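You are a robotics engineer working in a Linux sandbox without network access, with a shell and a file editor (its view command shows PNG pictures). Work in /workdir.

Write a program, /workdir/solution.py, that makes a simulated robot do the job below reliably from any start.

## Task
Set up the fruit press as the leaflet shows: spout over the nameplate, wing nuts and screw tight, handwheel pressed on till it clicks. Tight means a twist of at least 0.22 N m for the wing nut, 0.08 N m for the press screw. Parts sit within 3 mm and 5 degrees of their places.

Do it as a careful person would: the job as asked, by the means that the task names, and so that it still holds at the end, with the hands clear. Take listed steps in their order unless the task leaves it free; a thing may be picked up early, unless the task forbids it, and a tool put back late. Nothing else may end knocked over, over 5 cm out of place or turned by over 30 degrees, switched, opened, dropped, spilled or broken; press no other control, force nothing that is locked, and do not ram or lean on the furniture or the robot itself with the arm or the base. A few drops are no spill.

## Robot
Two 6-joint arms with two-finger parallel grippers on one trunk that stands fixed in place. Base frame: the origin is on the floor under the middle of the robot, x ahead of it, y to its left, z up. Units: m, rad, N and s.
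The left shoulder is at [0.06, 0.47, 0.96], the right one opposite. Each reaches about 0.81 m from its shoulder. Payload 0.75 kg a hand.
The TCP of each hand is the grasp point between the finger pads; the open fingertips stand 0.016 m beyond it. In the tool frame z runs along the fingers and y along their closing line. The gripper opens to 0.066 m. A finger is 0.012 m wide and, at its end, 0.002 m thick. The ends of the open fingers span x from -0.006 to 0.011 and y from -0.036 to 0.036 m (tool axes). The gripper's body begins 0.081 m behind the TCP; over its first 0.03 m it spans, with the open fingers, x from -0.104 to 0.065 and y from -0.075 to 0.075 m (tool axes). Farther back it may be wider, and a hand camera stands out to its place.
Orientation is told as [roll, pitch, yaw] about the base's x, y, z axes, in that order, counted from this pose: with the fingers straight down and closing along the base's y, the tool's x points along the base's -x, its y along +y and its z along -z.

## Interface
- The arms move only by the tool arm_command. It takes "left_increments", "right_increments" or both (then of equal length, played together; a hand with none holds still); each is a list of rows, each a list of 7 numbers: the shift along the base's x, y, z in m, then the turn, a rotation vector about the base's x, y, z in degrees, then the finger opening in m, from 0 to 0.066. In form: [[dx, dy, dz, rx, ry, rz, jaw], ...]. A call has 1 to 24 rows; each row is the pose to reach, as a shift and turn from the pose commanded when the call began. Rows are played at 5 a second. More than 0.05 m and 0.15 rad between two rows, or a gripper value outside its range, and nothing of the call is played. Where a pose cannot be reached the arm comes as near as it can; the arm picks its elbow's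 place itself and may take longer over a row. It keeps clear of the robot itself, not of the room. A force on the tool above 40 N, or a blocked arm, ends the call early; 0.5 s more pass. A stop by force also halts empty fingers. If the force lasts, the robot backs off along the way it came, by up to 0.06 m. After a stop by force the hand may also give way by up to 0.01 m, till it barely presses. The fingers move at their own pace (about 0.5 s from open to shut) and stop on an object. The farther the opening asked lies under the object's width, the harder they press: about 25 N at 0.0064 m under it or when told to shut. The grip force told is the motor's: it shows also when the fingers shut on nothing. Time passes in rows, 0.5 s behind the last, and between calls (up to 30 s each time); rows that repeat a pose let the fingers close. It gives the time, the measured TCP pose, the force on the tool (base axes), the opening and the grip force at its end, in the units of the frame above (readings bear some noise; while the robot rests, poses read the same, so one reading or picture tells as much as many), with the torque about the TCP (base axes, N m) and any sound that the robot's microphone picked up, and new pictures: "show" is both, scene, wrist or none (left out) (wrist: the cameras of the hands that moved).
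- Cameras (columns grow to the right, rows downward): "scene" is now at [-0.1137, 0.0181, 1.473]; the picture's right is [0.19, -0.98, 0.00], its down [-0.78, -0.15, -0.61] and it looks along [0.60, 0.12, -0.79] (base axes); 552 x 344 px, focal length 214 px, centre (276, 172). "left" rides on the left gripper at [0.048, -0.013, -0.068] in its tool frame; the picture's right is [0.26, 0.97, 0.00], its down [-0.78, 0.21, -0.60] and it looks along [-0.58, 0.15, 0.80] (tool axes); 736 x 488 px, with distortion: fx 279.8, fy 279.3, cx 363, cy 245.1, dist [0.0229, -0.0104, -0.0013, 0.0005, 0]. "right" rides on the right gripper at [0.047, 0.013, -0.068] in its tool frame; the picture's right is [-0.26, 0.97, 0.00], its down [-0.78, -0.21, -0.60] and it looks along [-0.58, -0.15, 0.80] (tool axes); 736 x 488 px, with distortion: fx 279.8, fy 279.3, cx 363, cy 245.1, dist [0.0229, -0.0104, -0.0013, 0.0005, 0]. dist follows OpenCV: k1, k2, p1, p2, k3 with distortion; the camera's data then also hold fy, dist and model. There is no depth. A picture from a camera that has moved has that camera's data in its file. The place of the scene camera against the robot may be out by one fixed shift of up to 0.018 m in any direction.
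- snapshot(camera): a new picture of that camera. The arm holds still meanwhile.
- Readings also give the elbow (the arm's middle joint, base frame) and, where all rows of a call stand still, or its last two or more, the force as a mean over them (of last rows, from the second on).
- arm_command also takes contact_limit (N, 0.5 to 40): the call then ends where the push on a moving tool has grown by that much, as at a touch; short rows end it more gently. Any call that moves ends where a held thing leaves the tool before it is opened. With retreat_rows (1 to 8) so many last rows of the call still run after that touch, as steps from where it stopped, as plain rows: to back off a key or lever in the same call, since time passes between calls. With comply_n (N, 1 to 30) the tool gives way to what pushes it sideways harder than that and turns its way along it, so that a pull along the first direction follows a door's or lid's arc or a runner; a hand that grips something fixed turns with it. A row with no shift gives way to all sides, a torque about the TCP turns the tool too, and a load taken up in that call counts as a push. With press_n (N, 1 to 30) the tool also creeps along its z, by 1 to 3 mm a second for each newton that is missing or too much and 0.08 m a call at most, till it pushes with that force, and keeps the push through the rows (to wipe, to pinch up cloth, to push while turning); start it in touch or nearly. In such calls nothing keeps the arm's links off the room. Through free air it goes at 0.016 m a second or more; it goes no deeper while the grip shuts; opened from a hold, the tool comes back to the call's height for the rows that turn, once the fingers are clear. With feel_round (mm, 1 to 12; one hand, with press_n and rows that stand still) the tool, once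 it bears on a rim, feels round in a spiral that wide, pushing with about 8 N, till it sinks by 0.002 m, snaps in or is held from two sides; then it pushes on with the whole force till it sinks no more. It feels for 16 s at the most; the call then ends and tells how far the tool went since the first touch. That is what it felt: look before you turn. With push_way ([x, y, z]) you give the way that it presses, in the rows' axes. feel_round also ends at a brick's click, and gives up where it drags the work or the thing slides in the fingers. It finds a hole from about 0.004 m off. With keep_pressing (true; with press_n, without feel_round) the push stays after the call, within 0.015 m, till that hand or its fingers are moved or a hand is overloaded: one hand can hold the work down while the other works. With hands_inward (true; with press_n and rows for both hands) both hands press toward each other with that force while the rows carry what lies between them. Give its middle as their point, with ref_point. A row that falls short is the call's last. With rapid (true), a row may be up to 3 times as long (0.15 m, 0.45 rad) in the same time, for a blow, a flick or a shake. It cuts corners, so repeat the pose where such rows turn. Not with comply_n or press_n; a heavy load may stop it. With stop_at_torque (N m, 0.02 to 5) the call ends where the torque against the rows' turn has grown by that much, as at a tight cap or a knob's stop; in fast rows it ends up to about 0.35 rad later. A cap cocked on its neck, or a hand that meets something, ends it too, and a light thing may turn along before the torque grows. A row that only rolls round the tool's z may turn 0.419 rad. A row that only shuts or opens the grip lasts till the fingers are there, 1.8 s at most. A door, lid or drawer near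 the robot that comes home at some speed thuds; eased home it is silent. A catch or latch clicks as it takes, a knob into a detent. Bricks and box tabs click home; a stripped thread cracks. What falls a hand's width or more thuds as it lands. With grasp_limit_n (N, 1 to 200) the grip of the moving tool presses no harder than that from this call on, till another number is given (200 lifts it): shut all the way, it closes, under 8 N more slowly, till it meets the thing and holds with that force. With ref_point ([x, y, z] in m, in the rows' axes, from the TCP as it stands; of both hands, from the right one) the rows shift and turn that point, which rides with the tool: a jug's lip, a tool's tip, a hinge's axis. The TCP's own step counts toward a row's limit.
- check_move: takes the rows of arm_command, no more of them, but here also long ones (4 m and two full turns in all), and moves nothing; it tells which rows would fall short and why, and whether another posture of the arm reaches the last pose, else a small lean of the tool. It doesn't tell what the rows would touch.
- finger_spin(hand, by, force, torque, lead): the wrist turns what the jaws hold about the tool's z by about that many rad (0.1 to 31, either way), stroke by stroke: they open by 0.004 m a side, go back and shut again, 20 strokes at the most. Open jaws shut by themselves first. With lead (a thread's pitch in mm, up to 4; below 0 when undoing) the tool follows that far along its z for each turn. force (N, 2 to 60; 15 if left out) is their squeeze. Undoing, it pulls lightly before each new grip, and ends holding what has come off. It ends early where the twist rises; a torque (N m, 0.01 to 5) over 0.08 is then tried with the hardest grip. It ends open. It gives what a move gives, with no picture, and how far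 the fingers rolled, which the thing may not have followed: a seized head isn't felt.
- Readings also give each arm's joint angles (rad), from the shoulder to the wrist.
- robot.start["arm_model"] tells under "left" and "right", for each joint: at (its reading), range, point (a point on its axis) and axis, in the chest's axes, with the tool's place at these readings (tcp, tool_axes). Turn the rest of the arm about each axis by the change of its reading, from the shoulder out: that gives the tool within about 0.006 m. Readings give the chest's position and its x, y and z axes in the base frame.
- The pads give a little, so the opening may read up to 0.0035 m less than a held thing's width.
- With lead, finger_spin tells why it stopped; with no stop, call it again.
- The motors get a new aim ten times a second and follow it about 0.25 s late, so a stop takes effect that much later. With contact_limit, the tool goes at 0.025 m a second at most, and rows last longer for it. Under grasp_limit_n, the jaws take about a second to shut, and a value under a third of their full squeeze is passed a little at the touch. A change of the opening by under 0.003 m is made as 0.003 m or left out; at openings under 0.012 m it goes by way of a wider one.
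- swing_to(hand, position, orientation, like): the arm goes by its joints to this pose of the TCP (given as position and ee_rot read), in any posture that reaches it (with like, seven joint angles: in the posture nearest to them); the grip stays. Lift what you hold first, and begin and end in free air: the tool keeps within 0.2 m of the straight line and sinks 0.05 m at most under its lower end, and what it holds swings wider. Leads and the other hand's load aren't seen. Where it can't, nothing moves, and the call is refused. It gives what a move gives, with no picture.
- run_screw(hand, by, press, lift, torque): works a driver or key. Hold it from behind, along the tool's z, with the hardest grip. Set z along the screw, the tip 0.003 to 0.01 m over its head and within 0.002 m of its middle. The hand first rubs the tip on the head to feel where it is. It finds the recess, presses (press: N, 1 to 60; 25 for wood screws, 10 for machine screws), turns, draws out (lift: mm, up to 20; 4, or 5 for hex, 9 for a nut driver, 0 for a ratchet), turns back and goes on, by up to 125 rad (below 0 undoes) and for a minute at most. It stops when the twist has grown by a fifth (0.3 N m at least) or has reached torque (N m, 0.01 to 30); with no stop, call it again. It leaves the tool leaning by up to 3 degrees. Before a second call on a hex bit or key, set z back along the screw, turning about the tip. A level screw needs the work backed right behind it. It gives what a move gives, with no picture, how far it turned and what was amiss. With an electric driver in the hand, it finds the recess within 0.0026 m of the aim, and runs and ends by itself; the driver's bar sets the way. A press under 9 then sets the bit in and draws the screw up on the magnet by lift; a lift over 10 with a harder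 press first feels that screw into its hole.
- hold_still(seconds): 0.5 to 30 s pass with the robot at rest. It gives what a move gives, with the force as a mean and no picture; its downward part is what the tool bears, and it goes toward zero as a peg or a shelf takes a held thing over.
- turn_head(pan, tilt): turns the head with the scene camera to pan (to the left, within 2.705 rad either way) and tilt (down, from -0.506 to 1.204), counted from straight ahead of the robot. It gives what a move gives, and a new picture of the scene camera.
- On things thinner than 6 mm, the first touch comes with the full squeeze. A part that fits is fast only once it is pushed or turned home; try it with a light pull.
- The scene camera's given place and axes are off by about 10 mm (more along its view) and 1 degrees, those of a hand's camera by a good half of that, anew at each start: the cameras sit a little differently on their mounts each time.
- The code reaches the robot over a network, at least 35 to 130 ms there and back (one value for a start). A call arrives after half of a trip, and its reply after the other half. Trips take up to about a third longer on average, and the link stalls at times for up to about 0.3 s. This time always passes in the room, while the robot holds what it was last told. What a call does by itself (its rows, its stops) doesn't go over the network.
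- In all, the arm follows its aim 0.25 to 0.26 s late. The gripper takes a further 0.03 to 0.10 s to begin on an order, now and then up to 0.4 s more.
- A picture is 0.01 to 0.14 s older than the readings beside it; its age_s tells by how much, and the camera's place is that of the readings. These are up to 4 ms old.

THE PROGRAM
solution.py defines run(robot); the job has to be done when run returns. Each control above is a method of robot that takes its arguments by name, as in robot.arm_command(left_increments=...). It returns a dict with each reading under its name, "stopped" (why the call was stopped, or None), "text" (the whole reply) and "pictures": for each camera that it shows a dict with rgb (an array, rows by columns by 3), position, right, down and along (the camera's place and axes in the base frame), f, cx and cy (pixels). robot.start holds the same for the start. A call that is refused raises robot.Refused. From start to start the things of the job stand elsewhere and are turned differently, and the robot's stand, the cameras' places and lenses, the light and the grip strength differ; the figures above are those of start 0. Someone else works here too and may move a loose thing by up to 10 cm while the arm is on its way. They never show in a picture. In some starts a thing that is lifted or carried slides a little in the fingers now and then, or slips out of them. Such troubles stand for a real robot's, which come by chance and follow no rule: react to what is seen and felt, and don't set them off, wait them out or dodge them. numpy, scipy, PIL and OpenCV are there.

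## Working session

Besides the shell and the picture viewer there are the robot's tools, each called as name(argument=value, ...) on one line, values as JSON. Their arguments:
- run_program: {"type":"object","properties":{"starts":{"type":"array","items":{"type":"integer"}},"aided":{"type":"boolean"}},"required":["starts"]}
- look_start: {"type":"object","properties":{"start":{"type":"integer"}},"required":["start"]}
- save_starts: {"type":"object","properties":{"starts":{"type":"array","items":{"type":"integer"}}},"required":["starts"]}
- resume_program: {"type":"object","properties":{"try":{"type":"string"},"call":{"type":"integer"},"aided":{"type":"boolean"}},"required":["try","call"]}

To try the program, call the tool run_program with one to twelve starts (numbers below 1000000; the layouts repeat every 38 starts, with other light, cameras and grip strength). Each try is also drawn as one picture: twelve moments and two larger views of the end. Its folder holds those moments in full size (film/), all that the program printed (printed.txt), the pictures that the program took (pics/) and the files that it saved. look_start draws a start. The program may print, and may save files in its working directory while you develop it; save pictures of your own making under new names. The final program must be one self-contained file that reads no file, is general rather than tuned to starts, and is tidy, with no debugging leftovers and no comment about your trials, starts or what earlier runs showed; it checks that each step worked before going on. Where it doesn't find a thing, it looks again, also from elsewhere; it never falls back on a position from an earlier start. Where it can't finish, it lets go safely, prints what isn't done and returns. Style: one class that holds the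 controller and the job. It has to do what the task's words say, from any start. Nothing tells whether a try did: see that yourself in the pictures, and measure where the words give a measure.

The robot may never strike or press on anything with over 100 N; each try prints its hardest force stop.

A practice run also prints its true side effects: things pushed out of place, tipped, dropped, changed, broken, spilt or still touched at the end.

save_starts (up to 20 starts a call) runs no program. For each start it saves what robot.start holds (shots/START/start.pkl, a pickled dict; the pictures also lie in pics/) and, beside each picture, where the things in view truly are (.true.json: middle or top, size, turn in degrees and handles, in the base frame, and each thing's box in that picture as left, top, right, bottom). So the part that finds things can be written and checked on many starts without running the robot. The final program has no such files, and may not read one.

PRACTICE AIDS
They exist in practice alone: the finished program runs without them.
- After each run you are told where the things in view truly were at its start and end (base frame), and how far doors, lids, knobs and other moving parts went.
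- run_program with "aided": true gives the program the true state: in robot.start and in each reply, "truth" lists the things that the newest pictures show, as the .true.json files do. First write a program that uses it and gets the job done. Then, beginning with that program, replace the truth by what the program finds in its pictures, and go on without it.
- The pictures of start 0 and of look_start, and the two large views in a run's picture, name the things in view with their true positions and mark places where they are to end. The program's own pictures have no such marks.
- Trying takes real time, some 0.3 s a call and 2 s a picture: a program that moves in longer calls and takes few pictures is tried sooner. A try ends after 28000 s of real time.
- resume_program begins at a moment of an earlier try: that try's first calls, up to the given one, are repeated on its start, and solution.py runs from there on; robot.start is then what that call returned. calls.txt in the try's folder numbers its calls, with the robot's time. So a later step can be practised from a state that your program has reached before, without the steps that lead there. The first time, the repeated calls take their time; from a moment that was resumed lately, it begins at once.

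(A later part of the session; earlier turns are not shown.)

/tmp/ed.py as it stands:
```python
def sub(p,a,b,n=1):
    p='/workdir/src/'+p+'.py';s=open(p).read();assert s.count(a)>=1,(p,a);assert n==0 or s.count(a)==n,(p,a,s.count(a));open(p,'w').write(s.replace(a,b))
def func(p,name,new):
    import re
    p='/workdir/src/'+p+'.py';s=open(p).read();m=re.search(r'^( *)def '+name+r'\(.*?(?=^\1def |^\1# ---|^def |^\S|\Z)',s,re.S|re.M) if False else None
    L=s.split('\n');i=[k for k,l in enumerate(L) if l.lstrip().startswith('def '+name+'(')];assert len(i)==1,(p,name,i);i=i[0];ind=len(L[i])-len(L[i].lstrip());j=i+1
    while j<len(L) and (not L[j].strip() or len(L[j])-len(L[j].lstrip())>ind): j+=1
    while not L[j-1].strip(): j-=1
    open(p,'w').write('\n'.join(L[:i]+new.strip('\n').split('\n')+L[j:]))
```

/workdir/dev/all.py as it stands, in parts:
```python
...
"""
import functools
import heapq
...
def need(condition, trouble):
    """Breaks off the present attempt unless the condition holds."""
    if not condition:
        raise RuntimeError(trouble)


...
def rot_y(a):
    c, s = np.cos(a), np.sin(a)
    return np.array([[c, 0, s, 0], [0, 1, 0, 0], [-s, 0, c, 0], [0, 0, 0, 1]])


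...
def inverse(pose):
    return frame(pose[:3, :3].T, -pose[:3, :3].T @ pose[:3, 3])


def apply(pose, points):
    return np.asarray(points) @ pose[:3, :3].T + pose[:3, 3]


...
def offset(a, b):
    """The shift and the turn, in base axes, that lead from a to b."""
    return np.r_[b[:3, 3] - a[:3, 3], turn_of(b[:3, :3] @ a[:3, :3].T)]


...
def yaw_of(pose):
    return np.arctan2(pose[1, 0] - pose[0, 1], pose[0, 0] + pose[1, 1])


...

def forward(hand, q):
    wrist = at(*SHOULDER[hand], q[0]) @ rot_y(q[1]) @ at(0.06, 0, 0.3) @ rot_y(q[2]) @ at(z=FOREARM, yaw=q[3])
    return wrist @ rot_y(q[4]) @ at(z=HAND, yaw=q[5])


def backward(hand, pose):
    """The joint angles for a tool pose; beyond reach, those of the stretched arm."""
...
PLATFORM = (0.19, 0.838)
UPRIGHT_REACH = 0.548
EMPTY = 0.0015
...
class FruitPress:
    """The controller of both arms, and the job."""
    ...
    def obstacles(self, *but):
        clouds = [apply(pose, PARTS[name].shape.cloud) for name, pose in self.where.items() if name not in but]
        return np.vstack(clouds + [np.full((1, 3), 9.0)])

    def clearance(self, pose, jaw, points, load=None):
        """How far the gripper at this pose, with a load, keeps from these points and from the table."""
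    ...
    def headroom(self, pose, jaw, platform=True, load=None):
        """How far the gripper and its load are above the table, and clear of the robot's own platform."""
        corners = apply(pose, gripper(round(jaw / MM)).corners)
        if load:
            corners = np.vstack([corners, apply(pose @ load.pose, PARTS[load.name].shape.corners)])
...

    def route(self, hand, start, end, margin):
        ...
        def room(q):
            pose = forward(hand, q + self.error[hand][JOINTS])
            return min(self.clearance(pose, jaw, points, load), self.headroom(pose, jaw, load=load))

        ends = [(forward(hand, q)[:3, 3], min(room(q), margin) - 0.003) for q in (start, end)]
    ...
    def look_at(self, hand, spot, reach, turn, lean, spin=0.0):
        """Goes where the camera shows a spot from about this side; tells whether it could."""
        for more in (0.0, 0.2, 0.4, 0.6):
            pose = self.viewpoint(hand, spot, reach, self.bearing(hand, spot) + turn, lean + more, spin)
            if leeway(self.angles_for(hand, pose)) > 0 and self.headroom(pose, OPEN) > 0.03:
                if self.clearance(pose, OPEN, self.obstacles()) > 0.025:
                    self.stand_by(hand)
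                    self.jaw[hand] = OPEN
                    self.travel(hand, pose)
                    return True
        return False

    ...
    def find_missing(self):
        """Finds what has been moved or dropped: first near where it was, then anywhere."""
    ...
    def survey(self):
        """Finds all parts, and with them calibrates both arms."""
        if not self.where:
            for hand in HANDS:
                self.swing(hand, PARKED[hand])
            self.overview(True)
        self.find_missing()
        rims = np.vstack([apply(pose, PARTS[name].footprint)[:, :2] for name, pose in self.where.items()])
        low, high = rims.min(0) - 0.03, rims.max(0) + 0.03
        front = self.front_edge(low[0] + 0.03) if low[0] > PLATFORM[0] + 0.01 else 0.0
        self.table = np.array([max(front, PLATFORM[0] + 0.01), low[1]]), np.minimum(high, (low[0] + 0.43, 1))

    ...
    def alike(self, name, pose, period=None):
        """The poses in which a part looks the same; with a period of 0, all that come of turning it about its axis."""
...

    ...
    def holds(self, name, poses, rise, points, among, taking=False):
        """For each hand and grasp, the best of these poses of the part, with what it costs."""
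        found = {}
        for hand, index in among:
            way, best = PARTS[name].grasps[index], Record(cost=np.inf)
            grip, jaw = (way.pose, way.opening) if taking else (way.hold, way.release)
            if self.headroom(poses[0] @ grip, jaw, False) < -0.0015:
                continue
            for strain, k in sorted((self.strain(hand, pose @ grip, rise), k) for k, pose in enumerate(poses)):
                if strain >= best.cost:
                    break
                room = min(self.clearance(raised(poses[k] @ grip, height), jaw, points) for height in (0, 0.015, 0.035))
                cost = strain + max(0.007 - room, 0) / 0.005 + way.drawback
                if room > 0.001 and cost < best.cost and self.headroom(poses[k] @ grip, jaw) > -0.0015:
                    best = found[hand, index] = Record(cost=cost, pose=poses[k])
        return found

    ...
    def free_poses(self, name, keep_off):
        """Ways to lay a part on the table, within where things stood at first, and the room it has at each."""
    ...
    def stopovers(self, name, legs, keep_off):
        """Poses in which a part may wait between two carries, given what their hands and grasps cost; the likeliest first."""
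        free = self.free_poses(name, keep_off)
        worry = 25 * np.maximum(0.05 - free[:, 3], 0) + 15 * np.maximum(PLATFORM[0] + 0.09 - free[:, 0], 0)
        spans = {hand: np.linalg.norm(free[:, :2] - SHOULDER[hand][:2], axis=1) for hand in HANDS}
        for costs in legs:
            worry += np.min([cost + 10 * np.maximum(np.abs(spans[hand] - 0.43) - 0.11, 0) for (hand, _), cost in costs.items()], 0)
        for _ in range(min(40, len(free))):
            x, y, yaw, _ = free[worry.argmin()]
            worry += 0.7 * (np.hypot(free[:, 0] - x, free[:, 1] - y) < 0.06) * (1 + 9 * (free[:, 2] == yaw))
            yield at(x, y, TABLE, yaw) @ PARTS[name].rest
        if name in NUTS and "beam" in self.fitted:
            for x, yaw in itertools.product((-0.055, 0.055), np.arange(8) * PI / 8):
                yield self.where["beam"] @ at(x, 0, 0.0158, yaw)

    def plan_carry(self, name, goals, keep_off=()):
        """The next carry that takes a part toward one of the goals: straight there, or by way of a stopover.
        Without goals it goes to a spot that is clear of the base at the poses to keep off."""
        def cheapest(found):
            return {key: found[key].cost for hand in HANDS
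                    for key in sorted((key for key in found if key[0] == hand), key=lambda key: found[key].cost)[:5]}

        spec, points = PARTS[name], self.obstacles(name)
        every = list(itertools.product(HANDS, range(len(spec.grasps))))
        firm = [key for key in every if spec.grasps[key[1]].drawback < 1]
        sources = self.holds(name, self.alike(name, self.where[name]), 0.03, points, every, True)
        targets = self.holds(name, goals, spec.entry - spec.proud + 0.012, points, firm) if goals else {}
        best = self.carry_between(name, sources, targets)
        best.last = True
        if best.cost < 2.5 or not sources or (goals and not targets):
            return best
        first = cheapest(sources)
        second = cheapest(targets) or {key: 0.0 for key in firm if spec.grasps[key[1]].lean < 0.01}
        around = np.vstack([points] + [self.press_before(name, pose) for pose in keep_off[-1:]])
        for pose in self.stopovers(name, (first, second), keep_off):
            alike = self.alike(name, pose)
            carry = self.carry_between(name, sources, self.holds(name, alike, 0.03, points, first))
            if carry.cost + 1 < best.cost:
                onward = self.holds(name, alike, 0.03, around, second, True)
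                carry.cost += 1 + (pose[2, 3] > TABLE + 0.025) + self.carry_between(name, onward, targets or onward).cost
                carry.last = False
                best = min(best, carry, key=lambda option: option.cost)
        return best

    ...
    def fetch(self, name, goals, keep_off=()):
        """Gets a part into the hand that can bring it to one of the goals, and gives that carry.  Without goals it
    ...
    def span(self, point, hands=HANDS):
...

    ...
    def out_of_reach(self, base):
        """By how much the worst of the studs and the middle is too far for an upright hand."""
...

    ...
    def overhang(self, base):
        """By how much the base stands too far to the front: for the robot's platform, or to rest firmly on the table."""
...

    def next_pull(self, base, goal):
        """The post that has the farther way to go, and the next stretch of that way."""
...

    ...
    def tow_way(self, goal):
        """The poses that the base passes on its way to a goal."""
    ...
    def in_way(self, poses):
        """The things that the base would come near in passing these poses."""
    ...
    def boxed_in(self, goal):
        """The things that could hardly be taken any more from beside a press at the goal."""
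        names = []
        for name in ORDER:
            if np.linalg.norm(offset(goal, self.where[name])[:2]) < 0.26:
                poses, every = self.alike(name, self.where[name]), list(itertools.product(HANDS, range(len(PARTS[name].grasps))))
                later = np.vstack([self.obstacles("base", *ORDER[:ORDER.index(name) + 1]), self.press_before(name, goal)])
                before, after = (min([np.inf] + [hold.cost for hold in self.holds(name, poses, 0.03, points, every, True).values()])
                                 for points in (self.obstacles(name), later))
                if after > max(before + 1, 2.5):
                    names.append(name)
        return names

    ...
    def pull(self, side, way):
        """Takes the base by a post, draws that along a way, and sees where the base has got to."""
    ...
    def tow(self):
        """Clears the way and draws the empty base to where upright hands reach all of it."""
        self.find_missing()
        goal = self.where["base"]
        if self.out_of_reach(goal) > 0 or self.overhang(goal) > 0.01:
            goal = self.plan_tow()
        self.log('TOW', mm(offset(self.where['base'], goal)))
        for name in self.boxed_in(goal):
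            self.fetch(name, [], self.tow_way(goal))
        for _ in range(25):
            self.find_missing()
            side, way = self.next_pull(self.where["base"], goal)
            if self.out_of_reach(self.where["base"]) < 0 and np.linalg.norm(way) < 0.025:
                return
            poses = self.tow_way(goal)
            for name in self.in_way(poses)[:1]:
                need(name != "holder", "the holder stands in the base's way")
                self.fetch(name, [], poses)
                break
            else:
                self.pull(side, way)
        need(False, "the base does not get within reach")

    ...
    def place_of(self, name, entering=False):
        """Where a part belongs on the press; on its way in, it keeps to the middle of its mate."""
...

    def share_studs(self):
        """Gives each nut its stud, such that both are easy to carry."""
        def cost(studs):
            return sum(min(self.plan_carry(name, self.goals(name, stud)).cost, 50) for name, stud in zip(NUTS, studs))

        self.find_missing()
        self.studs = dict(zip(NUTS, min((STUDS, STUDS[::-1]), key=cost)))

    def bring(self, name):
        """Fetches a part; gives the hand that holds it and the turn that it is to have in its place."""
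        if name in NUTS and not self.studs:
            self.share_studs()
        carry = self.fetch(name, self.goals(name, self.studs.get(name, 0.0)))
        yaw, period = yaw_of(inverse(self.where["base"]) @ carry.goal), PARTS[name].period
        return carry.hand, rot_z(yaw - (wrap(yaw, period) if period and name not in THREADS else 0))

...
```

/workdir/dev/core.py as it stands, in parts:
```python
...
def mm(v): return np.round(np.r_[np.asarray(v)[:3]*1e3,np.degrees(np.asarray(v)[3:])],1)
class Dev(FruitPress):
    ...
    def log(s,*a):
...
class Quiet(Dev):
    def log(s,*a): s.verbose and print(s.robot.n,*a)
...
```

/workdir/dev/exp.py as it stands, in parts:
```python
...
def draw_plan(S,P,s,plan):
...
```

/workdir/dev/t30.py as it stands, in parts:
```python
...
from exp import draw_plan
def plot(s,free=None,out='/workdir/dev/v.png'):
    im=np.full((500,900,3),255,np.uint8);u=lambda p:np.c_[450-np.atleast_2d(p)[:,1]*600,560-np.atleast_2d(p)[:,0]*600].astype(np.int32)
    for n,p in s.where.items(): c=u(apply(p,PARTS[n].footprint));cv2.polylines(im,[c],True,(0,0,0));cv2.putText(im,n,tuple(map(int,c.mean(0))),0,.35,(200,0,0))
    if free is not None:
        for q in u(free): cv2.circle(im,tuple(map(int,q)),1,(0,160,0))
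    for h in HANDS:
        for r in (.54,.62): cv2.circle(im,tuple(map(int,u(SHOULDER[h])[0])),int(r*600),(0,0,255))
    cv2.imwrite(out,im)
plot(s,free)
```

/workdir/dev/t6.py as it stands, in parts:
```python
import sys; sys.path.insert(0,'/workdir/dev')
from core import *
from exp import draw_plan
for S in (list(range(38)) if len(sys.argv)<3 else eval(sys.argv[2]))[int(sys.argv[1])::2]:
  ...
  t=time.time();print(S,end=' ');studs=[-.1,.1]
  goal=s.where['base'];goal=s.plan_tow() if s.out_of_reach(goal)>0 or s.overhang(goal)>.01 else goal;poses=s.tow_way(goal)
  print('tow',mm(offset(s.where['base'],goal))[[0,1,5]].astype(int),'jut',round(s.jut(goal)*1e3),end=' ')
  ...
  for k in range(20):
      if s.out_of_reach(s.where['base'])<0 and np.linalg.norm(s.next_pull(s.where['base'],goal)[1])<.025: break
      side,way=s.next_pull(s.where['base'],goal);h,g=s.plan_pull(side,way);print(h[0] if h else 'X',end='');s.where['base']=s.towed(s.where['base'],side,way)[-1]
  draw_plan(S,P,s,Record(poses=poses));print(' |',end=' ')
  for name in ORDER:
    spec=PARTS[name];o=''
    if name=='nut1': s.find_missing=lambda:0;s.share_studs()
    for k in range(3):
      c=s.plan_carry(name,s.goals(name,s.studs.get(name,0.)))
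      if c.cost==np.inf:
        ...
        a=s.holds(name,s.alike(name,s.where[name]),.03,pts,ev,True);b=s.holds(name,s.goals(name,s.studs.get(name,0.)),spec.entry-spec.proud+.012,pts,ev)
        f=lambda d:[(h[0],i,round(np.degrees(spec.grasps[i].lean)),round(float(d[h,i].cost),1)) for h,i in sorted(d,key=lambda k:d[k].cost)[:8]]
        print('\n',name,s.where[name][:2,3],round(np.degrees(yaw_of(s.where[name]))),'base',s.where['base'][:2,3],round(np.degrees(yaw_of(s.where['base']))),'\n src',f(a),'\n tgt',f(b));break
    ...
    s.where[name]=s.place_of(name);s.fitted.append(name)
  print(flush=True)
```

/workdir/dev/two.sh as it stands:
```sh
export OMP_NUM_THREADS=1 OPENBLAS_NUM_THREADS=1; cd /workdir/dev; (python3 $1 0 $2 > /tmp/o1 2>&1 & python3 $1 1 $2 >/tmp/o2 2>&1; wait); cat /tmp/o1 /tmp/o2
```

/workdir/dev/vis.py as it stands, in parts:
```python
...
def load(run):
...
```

View /workdir/dev/v.png

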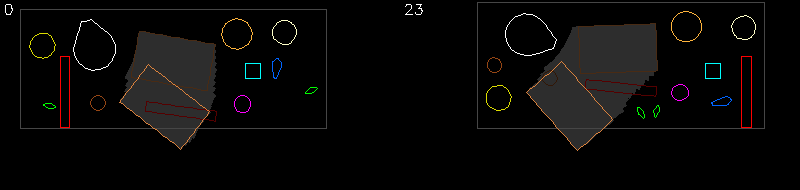

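```bash
cd /workdir/dev; python3 - <<'EOF'
from ed import *
sub('d_const','UPRIGHT_REACH = 0.548','UPRIGHT_REACH = 0.562')
func('f_tow','plan_tow','''
    def rehearse(self, goal):
        """How hard the carries would be with the base at a goal, worked out on a copy of what is known."""
        plan, poses, costs = copy.copy(self), self.tow_way(goal), []
        plan.where, plan.fitted = dict(self.where), []
        for name in dict.fromkeys(self.boxed_in(goal) + self.in_way(poses)):
            carry = plan.plan_carry(name, [], poses)
            if carry.cost == np.inf:
                return np.inf
            plan.where[name] = carry.goal
            costs.append(carry.cost)
        plan.where["base"] = goal
        for name in ORDER:
            if name == NUTS[0]:
                plan.share_studs()
            costs.append(min(plan.plan_carry(name, plan.goals(name)).cost, 50))
            plan.where[name] = plan.place_of(name)
            plan.fitted.append(name)
        self.log('REHEARSE', mm(offset(self.where['base'], goal))[[0, 1, 5]], np.round(costs, 1))
        return np.maximum(np.array(costs) - 2, 0).sum()

    def tow_goals(self):
        """Places for the base within reach, with the work of getting it there; the easiest first."""
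        base, options = self.where["base"], []
        grid = itertools.product(np.arange(0.28, 0.56, 0.01), np.arange(-0.2, 0.26, 0.015), np.arange(-10, 11) * PI / 18)
        for goal in [base] + [at(x, y, TABLE, yaw_of(base) + yaw) for x, y, yaw in grid]:
            if self.overhang(goal) < 0.01 * (goal is base) and self.out_of_reach(goal) < -0.008:
                ways = [np.linalg.norm(apply(goal, [side, 0, 0]) - apply(base, [side, 0, 0])) for side in STUDS]
                lopsided = max(self.span(goal[:3, 3], [hand]) - span for hand, span in zip(HANDS, (0.62, 0.58)))
                cost = 0.5 * sum(ways) + 0.1 * (goal is not base) + 0.1 * goal[0, 0] ** 2
                cost += np.maximum([lopsided, self.jut(goal), self.out_of_reach(goal) + 0.025], 0) @ (6, 1, 6)
                options.append(Record(cost=cost, goal=goal, checked=False))
        queue = [(option.cost, k) for k, option in enumerate(options)]
        heapq.heapify(queue)
        while queue:
            cost, k = heapq.heappop(queue)
            if options[k].checked:
                yield cost, options[k].goal
                continue
            poses, options[k].checked = self.tow_way(options[k].goal), True
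            if np.linalg.norm(offset(poses[-1], options[k].goal)[:2]) < 0.01 and max(map(self.overhang, poses)) < 0.012:
                names = self.in_way(poses)
                if "holder" not in names:
                    heapq.heappush(queue, (cost + 0.15 * (len(names) + ("pan" in names)), k))

    def plan_tow(self):
        """The place for the base that takes the least work, now and later."""
        best, tried = Record(cost=np.inf), []
        for cost, goal in self.tow_goals():
            if cost + 0.25 > best.cost or len(tried) >= (6 if best.cost < 2 else 20):
                break
            if all((np.abs(offset(goal, other)) > (0.03, 0.04, 1, 1, 1, 0.25)).any() for other in tried):
                tried.append(goal)
                best = min(best, Record(cost=cost + 0.05 * self.rehearse(goal), goal=goal), key=lambda option: option.cost)
        need(best.cost < np.inf, "there is no place within reach for the base")
        return best.goal
''')
sub('f_tow','''        goal = self.where["base"]
        if self.out_of_reach(goal) > 0 or self.overhang(goal) > 0.01:
            goal = self.plan_tow()
''','''        goal = self.plan_tow()
''')
sub('a_geom','import functools','import copy\nimport functools')
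func('g_job','goals','''
    def goals(self, name):
        """The poses in which a part may be put on the press; on a thread it may begin at any turn."""
        place = self.where["base"] @ at(self.studs.get(name, 0.0), 0, PARTS[name].seat + PARTS[name].proud)
        return self.alike(name, place, 0 if name in THREADS else None)
''')
func('g_job','share_studs','''
    def share_studs(self):
        """Gives each nut its stud, such that both are easy to carry."""
        def cost(studs):
            self.studs = studs
            return sum(min(self.plan_carry(name, self.goals(name)).cost, 50) for name in NUTS)

        self.studs = min((dict(zip(NUTS, STUDS)), dict(zip(NUTS, STUDS[::-1]))), key=cost)
''')
sub('g_job','''            self.share_studs()
        carry = self.fetch(name, self.goals(name, self.studs.get(name, 0.0)))''','''            self.find_missing()
            self.share_studs()
        carry = self.fetch(name, self.goals(name))''')
s=open('t6.py').read()
s=s.replace("s.goals(name,s.studs.get(name,0.))","s.goals(name)").replace("goal=s.where['base'];goal=s.plan_tow() if s.out_of_reach(goal)>0 or s.overhang(goal)>.01 else goal;","R=[];FruitPress.log=lambda q,*a:R.append(f'\\n   {a[1]} {[float(c) for c in a[2] if c>2.5]}');goal=s.plan_tow();print(round(time.time()-t),'s',end=' ');")
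s=s.replace("  print(flush=True)","  print(*R*(len(R)>1),flush=True)")
open('t6.py','w').write(s)
EOF
time sh two.sh t6.py "[0,23,10,15,29,6]"
```

```text
0 12 s tow [-160  -34    0] jut 36 beam#>1.1 llll | 
10 14 s tow [-230 -146   10] jut 30 screw#>1.6 beam>1.1 llllll | wheel r2.7 
29 33 s tow [-178   29    0] jut 2 beam#>4.1 nut1>1.3 lrrr | nut2 r5.7*>r0.0 
   [-178.   29.    0.] [4.1, 5.7] 
   [-178.   29.   20.] [4.1, 5.7]
23 17 s tow [-201   10    0] jut 19 beam#>1.8 nut1#>1.0 nut2#>1.1 lrrrrr | pan l2.3>l0.3 nut1 r2.3>r1.3 
15 15 s tow [-190   54    0] jut -5 beam#>1.1 nut1#>2.0 block>1.2 rrrr | 
6 31 s tow [-187  -56    0] jut 18 beam#>1.1 rrrr | 
 screw [ 0.4897 -0.4033] 69 base [ 0.3508 -0.0817] -99 
 src [('r', 107, 6, 1.5), ('r', 106, 12, 1.6), ('r', 49, 6, 1.6), ('r', 50, 12, 1.6), ('r', 105, 18, 1.7), ('r', 17, 54, 1.7), ('r', 16, 48, 1.7), ('r', 51, 18, 1.7)] 
 tgt [('r', 79, 66, 0.2), ('r', 78, 60, 0.4), ('r', 0, 48, 0.6), ('r', 77, 54, 0.6), ('l', 0, 48, 0.6), ('l', 1, 42, 0.7), ('r', 76, 48, 0.7), ('r', 1, 42, 0.7)]
screw FAIL 
   [-177.  -56.   20.] [3.0, 7.0] 
   [-187.  -56.    0.] [5.9]
real	1m53.183s
user	3m31.574s
sys	0m0.322s
```

```bash
cd /workdir/dev; python3 - <<'EOF'
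s=open('t6.py').read()
s=s.replace("        f=lambda d:","        pickle.dump({k:v for k,v in s.__dict__.items() if k not in('robot','find_missing')},open(f'/tmp/fail{S}{name}.pkl','wb'))\n        f=lambda d:")
open('t6.py','w').write(s)
s=open('t30.py').read();open('plot.py','w').write('from core import *\n'+s[s.index('def plot'):s.rindex('plot(s,free)')])
EOF
python3 t6.py 0 "[6]" >/dev/null; cat > t35.py <<'EOF'
from plot import *
s=FruitPress.__new__(FruitPress);s.__dict__.update(pickle.load(open('/tmp/fail6screw.pkl','rb')));name='screw';spec=PARTS[name]
pts=s.obstacles(name);ev=list(itertools.product(HANDS,range(len(spec.grasps))))
a=s.holds(name,s.alike(name,s.where[name]),.03,pts,ev,True);b=s.holds(name,s.goals(name),spec.entry-spec.proud+.012,pts,[k for k in ev if spec.grasps[k[1]].drawback<1])
ch=lambda found:{key: found[key].cost for hand in HANDS for key in sorted((key for key in found if key[0] == hand), key=lambda key: found[key].cost)[:5]}
first,second=ch(a),ch(b);print(len(a),len(b),second)
free=s.free_poses(name,());ok=[]
for pose in s.stopovers(name,(first,second),()):
    h1=s.holds(name,[pose],.03,pts,first);h2=s.holds(name,[pose],.03,pts,second,True);print(pose[:2,3].round(2),round(np.degrees(yaw_of(pose@inverse(spec.rest)))),len(h1),len(h2),end=' | ')
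for x,y,yaw,r in free[np.random.default_rng(0).permutation(len(free))[:1500]]:
    pose=at(x,y,TABLE,yaw)@spec.rest
    h2=s.holds(name,[pose],.03,pts,second,True)
    if h2 and s.holds(name,[pose],.03,pts,first): ok.append((x,y,np.degrees(yaw),min(v.cost for v in h2.values())))
print(len(ok),np.round(ok[:12],2));plot(s,np.array(ok))
EOF
python3 t35.py
```

```text
30 55 {('left', 0): np.float64(0.5699007474293798), ('left', 1): np.float64(0.6838226481277712), ('left', 2): np.float64(0.8043417584472847), ('left', 76): np.float64(0.8064017566595217), ('left', 77): np.float64(0.840794618205882), ('right', 79): np.float64(0.23139456612071801), ('right', 78): np.float64(0.4281013196178784), ('right', 0): np.float64(0.5541680034640073), ('right', 77): np.float64(0.558565419980032), ('right', 76): np.float64(0.694703071362808)}
[ 0.37 -0.44] 0 2 0 | [ 0.43 -0.42] 0 2 0 | [ 0.46 -0.23] 0 5 0 | [ 0.49 -0.44] 0 2 0 | [ 0.52 -0.38] 0 2 0 | [ 0.52 -0.32] 0 5 0 | [ 0.52 -0.26] 0 5 0 | [ 0.47 -0.18] 45 2 0 | [ 0.35 -0.27] 180 0 0 | [ 0.57 -0.44] 0 2 0 | [ 0.41 -0.26] -158 3 0 | [ 0.39 -0.36] 112 4 0 | [ 0.52 -0.2 ] 0 5 0 | [ 0.58 -0.36] 0 2 0 | [ 0.4  -0.26] 0 1 0 | [ 0.36 -0.45] 23 4 0 | [ 0.44 -0.44] 23 5 0 | [ 0.47 -0.24] 23 2 0 | [ 0.5  -0.45] 23 5 0 | [ 0.51 -0.39] 23 3 0 | [ 0.53 -0.33] 23 2 0 | [ 0.53 -0.27] 23 2 0 | [ 0.48 -0.18] 68 5 0 | [ 0.29 -0.26] -23 0 0 | [ 0.48 -0.12] 68 5 0 | [ 0.57 -0.45] 23 5 0 | [ 0.58 -0.3 ] 0 5 0 | [ 0.45 -0.38] 180 0 0 | [ 0.47 -0.27] -45 0 1 | [ 0.52 -0.14] 0 5 0 | [ 0.35 -0.3 ] 45 0 0 | [ 0.58 -0.24] 0 3 0 | [ 0.53 -0.21] 23 2 0 | [ 0.59 -0.38] 23 2 0 | [ 0.38 -0.37] 90 4 0 | [ 0.66 -0.47] 90 0 0 | [ 0.41 -0.27] 23 1 0 | [0.3  0.12] 0 0 3 | [ 0.37 -0.46] 45 5 0 | [ 0.47 -0.24] 45 4 0 | 86 [[  0.59  -0.26 157.5    1.18]
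 [  0.53  -0.21 292.5    1.68]
 [  0.53  -0.27 292.5    1.64]
 [  0.5   -0.42 315.     2.16]
 [  0.56  -0.44 225.     1.24]
 [  0.62  -0.39 247.5    1.15]
 [  0.59  -0.36 225.     1.24]
 [  0.57  -0.44  90.     1.87]
 [  0.59  -0.24 270.     1.47]
 [  0.39  -0.44 247.5    1.96]
 [  0.5   -0.39 292.5    1.15]
 [  0.57  -0.35 225.     1.83]]
```

```bash
cd /workdir/dev; python3 - <<'EOF'
from ed import *
sub('f_skill','''        for _ in range(min(40, len(free))):
''','''        worry += np.random.default_rng(0).uniform(0, 0.2, len(free))
        if name in NUTS and "beam" in self.fitted:
            for x, yaw in itertools.product((-0.055, 0.055), np.arange(8) * PI / 8):
                yield self.where["beam"] @ at(x, 0, 0.0158, yaw)
        for _ in range(min(200, len(free))):
''')
sub('f_skill','''            yield at(x, y, TABLE, yaw) @ PARTS[name].rest
        if name in NUTS and "beam" in self.fitted:
            for x, yaw in itertools.product((-0.055, 0.055), np.arange(8) * PI / 8):
                yield self.where["beam"] @ at(x, 0, 0.0158, yaw)
''','''            yield at(x, y, TABLE, yaw) @ PARTS[name].rest
''')
sub('f_skill','''        for pose in self.stopovers(name, (first, second), keep_off):
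''','''        for count, pose in enumerate(self.stopovers(name, (first, second), keep_off)):
            if count > 40 and best.cost < count / 16:
                break
''')
EOF
time sh two.sh t6.py | grep -v "^   \["
```

```text
Still running in the background as job /tmp/bash_jobs.1000/2f42839987cf (pid 10931).
```

```bash
cat /tmp/bash_jobs.1000/2f42839987cf/stdout /tmp/bash_jobs.1000/2f42839987cf/stderr
```

```text
0 13 s tow [-160  -34    0] jut 36 beam#>1.1 llll | 
2 16 s tow [-159    1  -20] jut -66 beam#>1.2 rlll | 
4 18 s tow [-195  -70  -90] jut -13 beam#>1.1 llllll | 
6 18 s tow [-177  -56   20] jut 4 beam#>1.1 llrrr | pan l2.2>l1.1 screw r5.7*>r1.7 
8 38 s tow [-71  16  40] jut -67 screw#>4.8 beam>2.0 lrr | nut2 r3.4*>r0.1 
10 13 s tow [-230 -146   10] jut 30 screw#>1.5 beam>1.1 llllll | wheel r2.7 
12 15 s tow [-132  -56    0] jut -53 beam#>1.2 lrlr | nut1 l5.2*>l0.0 
14 19 s tow [-94  -9  20] jut -15 beam#>1.0 rrr | nut2 r4.3*>r0.1 screw r3.6 
16 21 s tow [-106   -3    0] jut -23 beam#>1.1 ll | nut1 r4.4*>r0.0 
 nut2 [0.606 0.049] -29 base [0.3827 0.027 ] -91 
 src [] 
 tgt [('l', 8, 0, 0.0), ('l', 7, 6, 0.1), ('l', 9, 6, 0.1), ('l', 6, 12, 0.2), ('l', 5, 18, 0.3), ('l', 10, 12, 0.4), ('l', 4, 24, 0.5), ('l', 11, 18, 0.6)]
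nut2 FAIL 
18 18 s tow [-26 -18   0] jut -104 r | beam r2.3* nut1 l1.3>r0.1 
20 21 s tow [-210   27   20] jut 8 beam#>1.1 lllll | nut2 r4.4*>r0.0 
22 18 s tow [-123  -42  -10] jut -22 nut2#>1.1 llr | beam l3.2* 
24 14 s tow [-204   13  -80] jut 4 beam#>1.1 rrrrlr | 
26 18 s tow [-128  -74   10] jut 1 screw#>1.1 beam>1.2 llll | 
28 26 s tow [ -43 -174  -60] jut -70 nut1#>3.6 nut2#>1.0 basket>1.0 beam>2.4 llrr | 
30 16 s tow [-163  -71    0] jut -51 beam#>1.1 lrrr | screw r6.8*>r1.5 
32 17 s tow [-96 -32  60] jut -96 beam>1.1 llrr | 
34 16 s tow [-120  -40  -10] jut -18 screw#>1.1 beam>1.2 lll | 
36 19 s tow [-97 -98  20] jut -114 beam#>2.6 llr | 
1 15 s tow [-147    8    0] jut -26 beam#>1.2 lrrr | 
3 16 s tow [-82  -3  10] jut -92 beam#>1.1 rr | 
5 17 s tow [-105  -56  -10] jut -113 nut1#>1.1 nut2#>1.2 rrr | 
7 18 s tow [-68  41 -40] jut -74 beam>3.2 rlr | 
9 15 s tow [-65 -17  60] jut -57 beam>3.5 llrrr | 
11 19 s tow [-64  40  60] jut -57 beam>3.2 rrrr | nut2 r4.0*>r0.1 screw r3.3 
13 16 s tow [-119  -37    0] jut -86 screw#>1.4 lrrr | 
15 13 s tow [-190   54    0] jut -5 beam#>1.1 nut1#>1.8 block>1.2 rrrr | 
17 111 s tow [ -85 -121  -10] jut -71 beam#>1.1 basket>1.0 lll | screw l8.3*>l1.6 
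19 15 s tow [-127  -44  -10] jut -79 nut2#>1.0 rlr | screw r5.3*>r1.6 
21 16 s tow [-136  -45    0] jut -75 beam#>1.0 llll | 
23 17 s tow [-201   10    0] jut 19 beam#>1.7 nut1#>1.0 nut2#>1.1 lrrrrr | pan l2.4>l0.4 nut1 r2.4>r1.3 
25 14 s tow [-25  25   0] jut -110 nut2#>4.3 r | beam r2.3* 
27 22 s tow [-108   45    0] jut -62 block#>1.0 rr | 
29 39 s tow [-178   29    0] jut 2 beam#>4.1 nut1>1.3 lrrr | nut2 r5.7*>r0.0 
31 15 s tow [-144    9    0] jut -55 beam#>1.1 screw#>1.1 rrrr | pan l1.1>l0.1 
33 14 s tow [-111  -23   10] jut -53 beam#>1.1 lrr | 
35 15 s tow [-148    5    0] jut -14 beam#>1.1 rllr | 
37 19 s tow [-129   13  -80] jut -65 beam#>1.0 rlrlrl | 

real	12m1.391s
user	22m46.333s
sys	0m0.892s
```

```bash
cd /workdir/dev; python3 - <<'EOF'
from ed import *
sub('a_geom','''def forward(hand, q):
    wrist = at(*SHOULDER[hand], q[0]) @ rot_y(q[1]) @ at(0.06, 0, 0.3) @ rot_y(q[2]) @ at(z=FOREARM, yaw=q[3])
    return wrist @ rot_y(q[4]) @ at(z=HAND, yaw=q[5])
''','''def elbow_frame(hand, q):
    return at(*SHOULDER[hand], q[0]) @ rot_y(q[1]) @ at(0.06, 0, 0.3) @ rot_y(q[2])


def forward(hand, q):
    return elbow_frame(hand, q) @ at(z=FOREARM, yaw=q[3]) @ rot_y(q[4]) @ at(z=HAND, yaw=q[5])


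def forearm_clearance(hand, q, points):
    """How far the forearm keeps from those of the points that are high enough to matter."""
    x, y, z = apply(inverse(elbow_frame(hand, q)), points[points[:, 2] > TABLE + 0.1]).T
    return np.sqrt(x**2 + y**2 + (z - np.clip(z, 0, FOREARM)) ** 2).min(initial=1.0) - 0.035
''')
sub('f_skill','''                cost = strain + max(0.007''','''                room = min(room, forearm_clearance(hand, backward(hand, poses[k] @ grip), points) - 0.005)
                cost = strain + max(0.007''')
sub('e_ctl','''            pose = forward(hand, q + self.error[hand][JOINTS])
            return min(self.clearance(pose, jaw, points, load), self.headroom(pose, jaw, load=load))
''','''            true = q + self.error[hand][JOINTS]
            pose = forward(hand, true)
            return min(self.clearance(pose, jaw, points, load), self.headroom(pose, jaw, load=load),
                       forearm_clearance(hand, true, points))
''')
sub('e_find','''                if self.clearance(pose, OPEN, self.obstacles()) > 0.025:
''','''                points = self.obstacles()
                if min(self.clearance(pose, OPEN, points), forearm_clearance(hand, backward(hand, pose), points)) > 0.025:
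''')
sub('f_tow','self.where[name])[:2]) < 0.26:','self.where[name])[:2]) < 0.32:')
func('f_tow','tow','''
    def clear_for(self, goal):
        """Lays aside what a press at the goal would box in, as far as that can be reached."""
        for name in self.boxed_in(goal):
            poses = self.tow_way(goal)
            if self.plan_carry(name, [], poses).cost < np.inf:
                self.fetch(name, [], poses)

    def tow(self):
        """Clears the way and draws the empty base to where upright hands reach all of it."""
        self.find_missing()
        goal = self.plan_tow()
        self.log('TOW', mm(offset(self.where['base'], goal)))
        self.clear_for(goal)
        for _ in range(25):
            self.find_missing()
            side, way = self.next_pull(self.where["base"], goal)
            if self.out_of_reach(self.where["base"]) < 0 and np.linalg.norm(way) < 0.02:
                return self.clear_for(self.where["base"])
            poses = self.tow_way(goal)
            for name in self.in_way(poses)[:1]:
                need(name != "holder", "the holder stands in the base's way")
                self.fetch(name, [], poses)
                break
            else:
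                self.pull(side, way)
        need(False, "the base does not get within reach")
''')
sub('f_tow','''        for name in dict.fromkeys(self.boxed_in(goal) + self.in_way(poses)):
            carry = plan.plan_carry(name, [], poses)
            if carry.cost == np.inf:
                return np.inf
            plan.where[name] = carry.goal
            costs.append(carry.cost)
        plan.where["base"] = goal
''','''        for base in (self.where["base"], goal):
            plan.where["base"] = base
            for name in dict.fromkeys(plan.boxed_in(goal) + plan.in_way(plan.tow_way(goal))):
                carry = plan.plan_carry(name, [], plan.tow_way(goal))
                if carry.cost < np.inf:
                    plan.where[name] = carry.goal
                    costs.append(carry.cost)
            if plan.in_way(plan.tow_way(goal)):
                return np.inf
''')
sub('f_tow','plan, poses, costs = copy.copy(self), self.tow_way(goal), []','plan, costs = copy.copy(self), []')
s=open('t6.py').read()
s=s.replace("  draw_plan(","""  for name in s.boxed_in(s.where['base']):
      c=s.plan_carry(name,[],[s.where['base']]);print(f' {name}##>{c.cost:.1f}',end=' ')
      if c.cost<np.inf: s.where[name]=c.goal
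  draw_plan(""").replace("<.025: break","<.02: break")
open('t6.py','w').write(s)
EOF
time sh two.sh t6.py "[16,17,12,20,30,29,0,23,8,6,19,11]"
```

```text
16 23 s tow [-106   -3    0] jut -23 beam#>1.1 lll | nut1 r5.3*>r0.0 nut2 l7.0*>l0.0 
12 19 s tow [-132  -56    0] jut -53 beam#>1.2 lrlr | nut1 l5.2*>l0.0 
30 19 s tow [-163  -71    0] jut -51 beam#>1.1 lrrr | screw r6.8*>r1.5 
0 15 s tow [-160  -34    0] jut 36 beam#>1.1 llll | 
8 44 s tow [-71  16  40] jut -67 screw#>4.8 beam>2.0 lrr | nut2 r3.4*>r0.1 
   [-71.  16.  20.] [3.4, 7.0] 
   [-71.  16.  40.] [4.8, 3.4]
19 17 s tow [-127  -44  -10] jut -79 nut2#>1.0 rlr | screw r5.3*>r1.6 
17 127 s tow [-115 -106  -10] jut -41 beam#>1.1 basket>1.1 lllr | screw l8.3*>l1.6 
   [ -85. -121.  -10.] [50.0] 
   [-115. -106.  -10.] [8.3] 
   [ -85. -121.   10.] [8.3] 
   [ -85. -121.  -30.] [50.0] 
   [-115. -106.  -30.] [50.0] 
   [-115. -106.   10.] [8.3]
20 22 s tow [-210   27   20] jut 8 beam#>1.1 lllll | nut2 r4.4*>r0.0 
29 40 s tow [-178   29    0] jut 2 beam#>4.1 nut1>1.3 lrrr | nut2 r5.7*>r0.0 
   [-178.   29.    0.] [4.1, 5.7] 
   [-178.   29.   20.] [4.1, 5.7]
23 16 s tow [-201   10    0] jut 19 beam#>1.7 nut1#>1.0 nut2#>1.1 lrrrrr | pan l2.4>l0.4 nut1 r2.4>r1.3 
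6 19 s tow [-177  -56   20] jut 4 beam#>1.1 llrrr | pan l2.2>l1.1 screw r5.7*>r1.7 
11 24 s tow [-64  40  60] jut -57 beam>3.2 rrrr | nut2 r4.0*>r0.1 screw r3.3 
real	6m18.235s
user	10m22.472s
sys	0m0.569s
```

```bash
cd /workdir; ls; ls src dev; wc -l src/*; cat solution.py; cat dev/build.py; ls runs | tail -20
```

```text
data
dev
pics
runs
shots
solution.py
src
start0
dev:
C0.pkl
__pycache__
all.py
both.sh
build.py
core.py
core0.py
cover.py
crop.py
data.py
dims.pkl
ed.py
exp.py
exp_put.py
fing.pkl
fitdims.py
harness.py
lag.py
lay.png
lays.py
lib.py
mos.py
ov.pkl
parts0.py
plans.py
plot.py
plotlay.py
settle_test.py
shapes0.py
stub.py
sum.py
sv.py
t1.pkl
t1.py
t10.py
t11.py
t12.py
t13.py
t14.py
t15.py
t16.py
t17.py
t18.py
t19.py
t2.pkl
t2.py
t20.py
t21.py
t21s.py
t22.py
t23.py
t24.py
t24s.py
t24v.py
t25.py
t26.py
t2b.pkl
t3.py
t30.py
t31.py
t32.py
t33.py
t34.py
t35.py
t4.py
t5.py
t6.py
t7.py
t8.py
t9.py
tab.py
two.sh
v.png
v0.png
v1.png
v2.png
v3.png
vis.py

src:
a_geom.py
b_grip.py
b_parts.py
c_cam.py
d_const.py
e_ctl.py
e_find.py
f_skill.py
f_tow.py
g_job.py
   278 src/a_geom.py
    26 src/b_grip.py
   140 src/b_parts.py
   173 src/c_cam.py
    35 src/d_const.py
   388 src/e_ctl.py
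   248 src/e_find.py
   233 src/f_skill.py
   205 src/f_tow.py
   293 src/g_job.py
  2019 total
import sys; sys.path.insert(0,'/workdir/dev')
from core import *
def run(robot):
    Dev(Logger(robot)).work()
"assembles the self-contained solution from src/"
import glob,re,sys,ast
text='\n\n'.join(open(f).read().strip('\n')+'\n' for f in sorted(glob.glob('/workdir/src/*.py')))
text='\n'.join(l for l in text.split('\n') if not l.lstrip().startswith(('self.log(','self.mark(')))
text=text.replace('def work(self, skip=0):','def work(self):').replace('list(self.steps())[skip:]','list(self.steps())')
text=re.sub(r'\n{3,}(?=    \S)','\n\n',text);text=re.sub(r'\n{4,}','\n\n\n',text)
ast.parse(text);assert 'mm(' not in text and '.log(\'' not in text
out=sys.argv[1] if len(sys.argv)>1 else '/workdir/solution.py'
open(out,'w').write(text);print(out,len(text.split('\n')),'lines; longest',max(map(len,text.split('\n'))))
038_start158
038_start159
038_start160
038_start161
038_start162
038_start163
038_start164
038_start165
039_start190
039_start192
039_start193
039_start194
039_start195
039_start198
039_start200
039_start201
039_start202
039_start204
039_start205
039_start206
```

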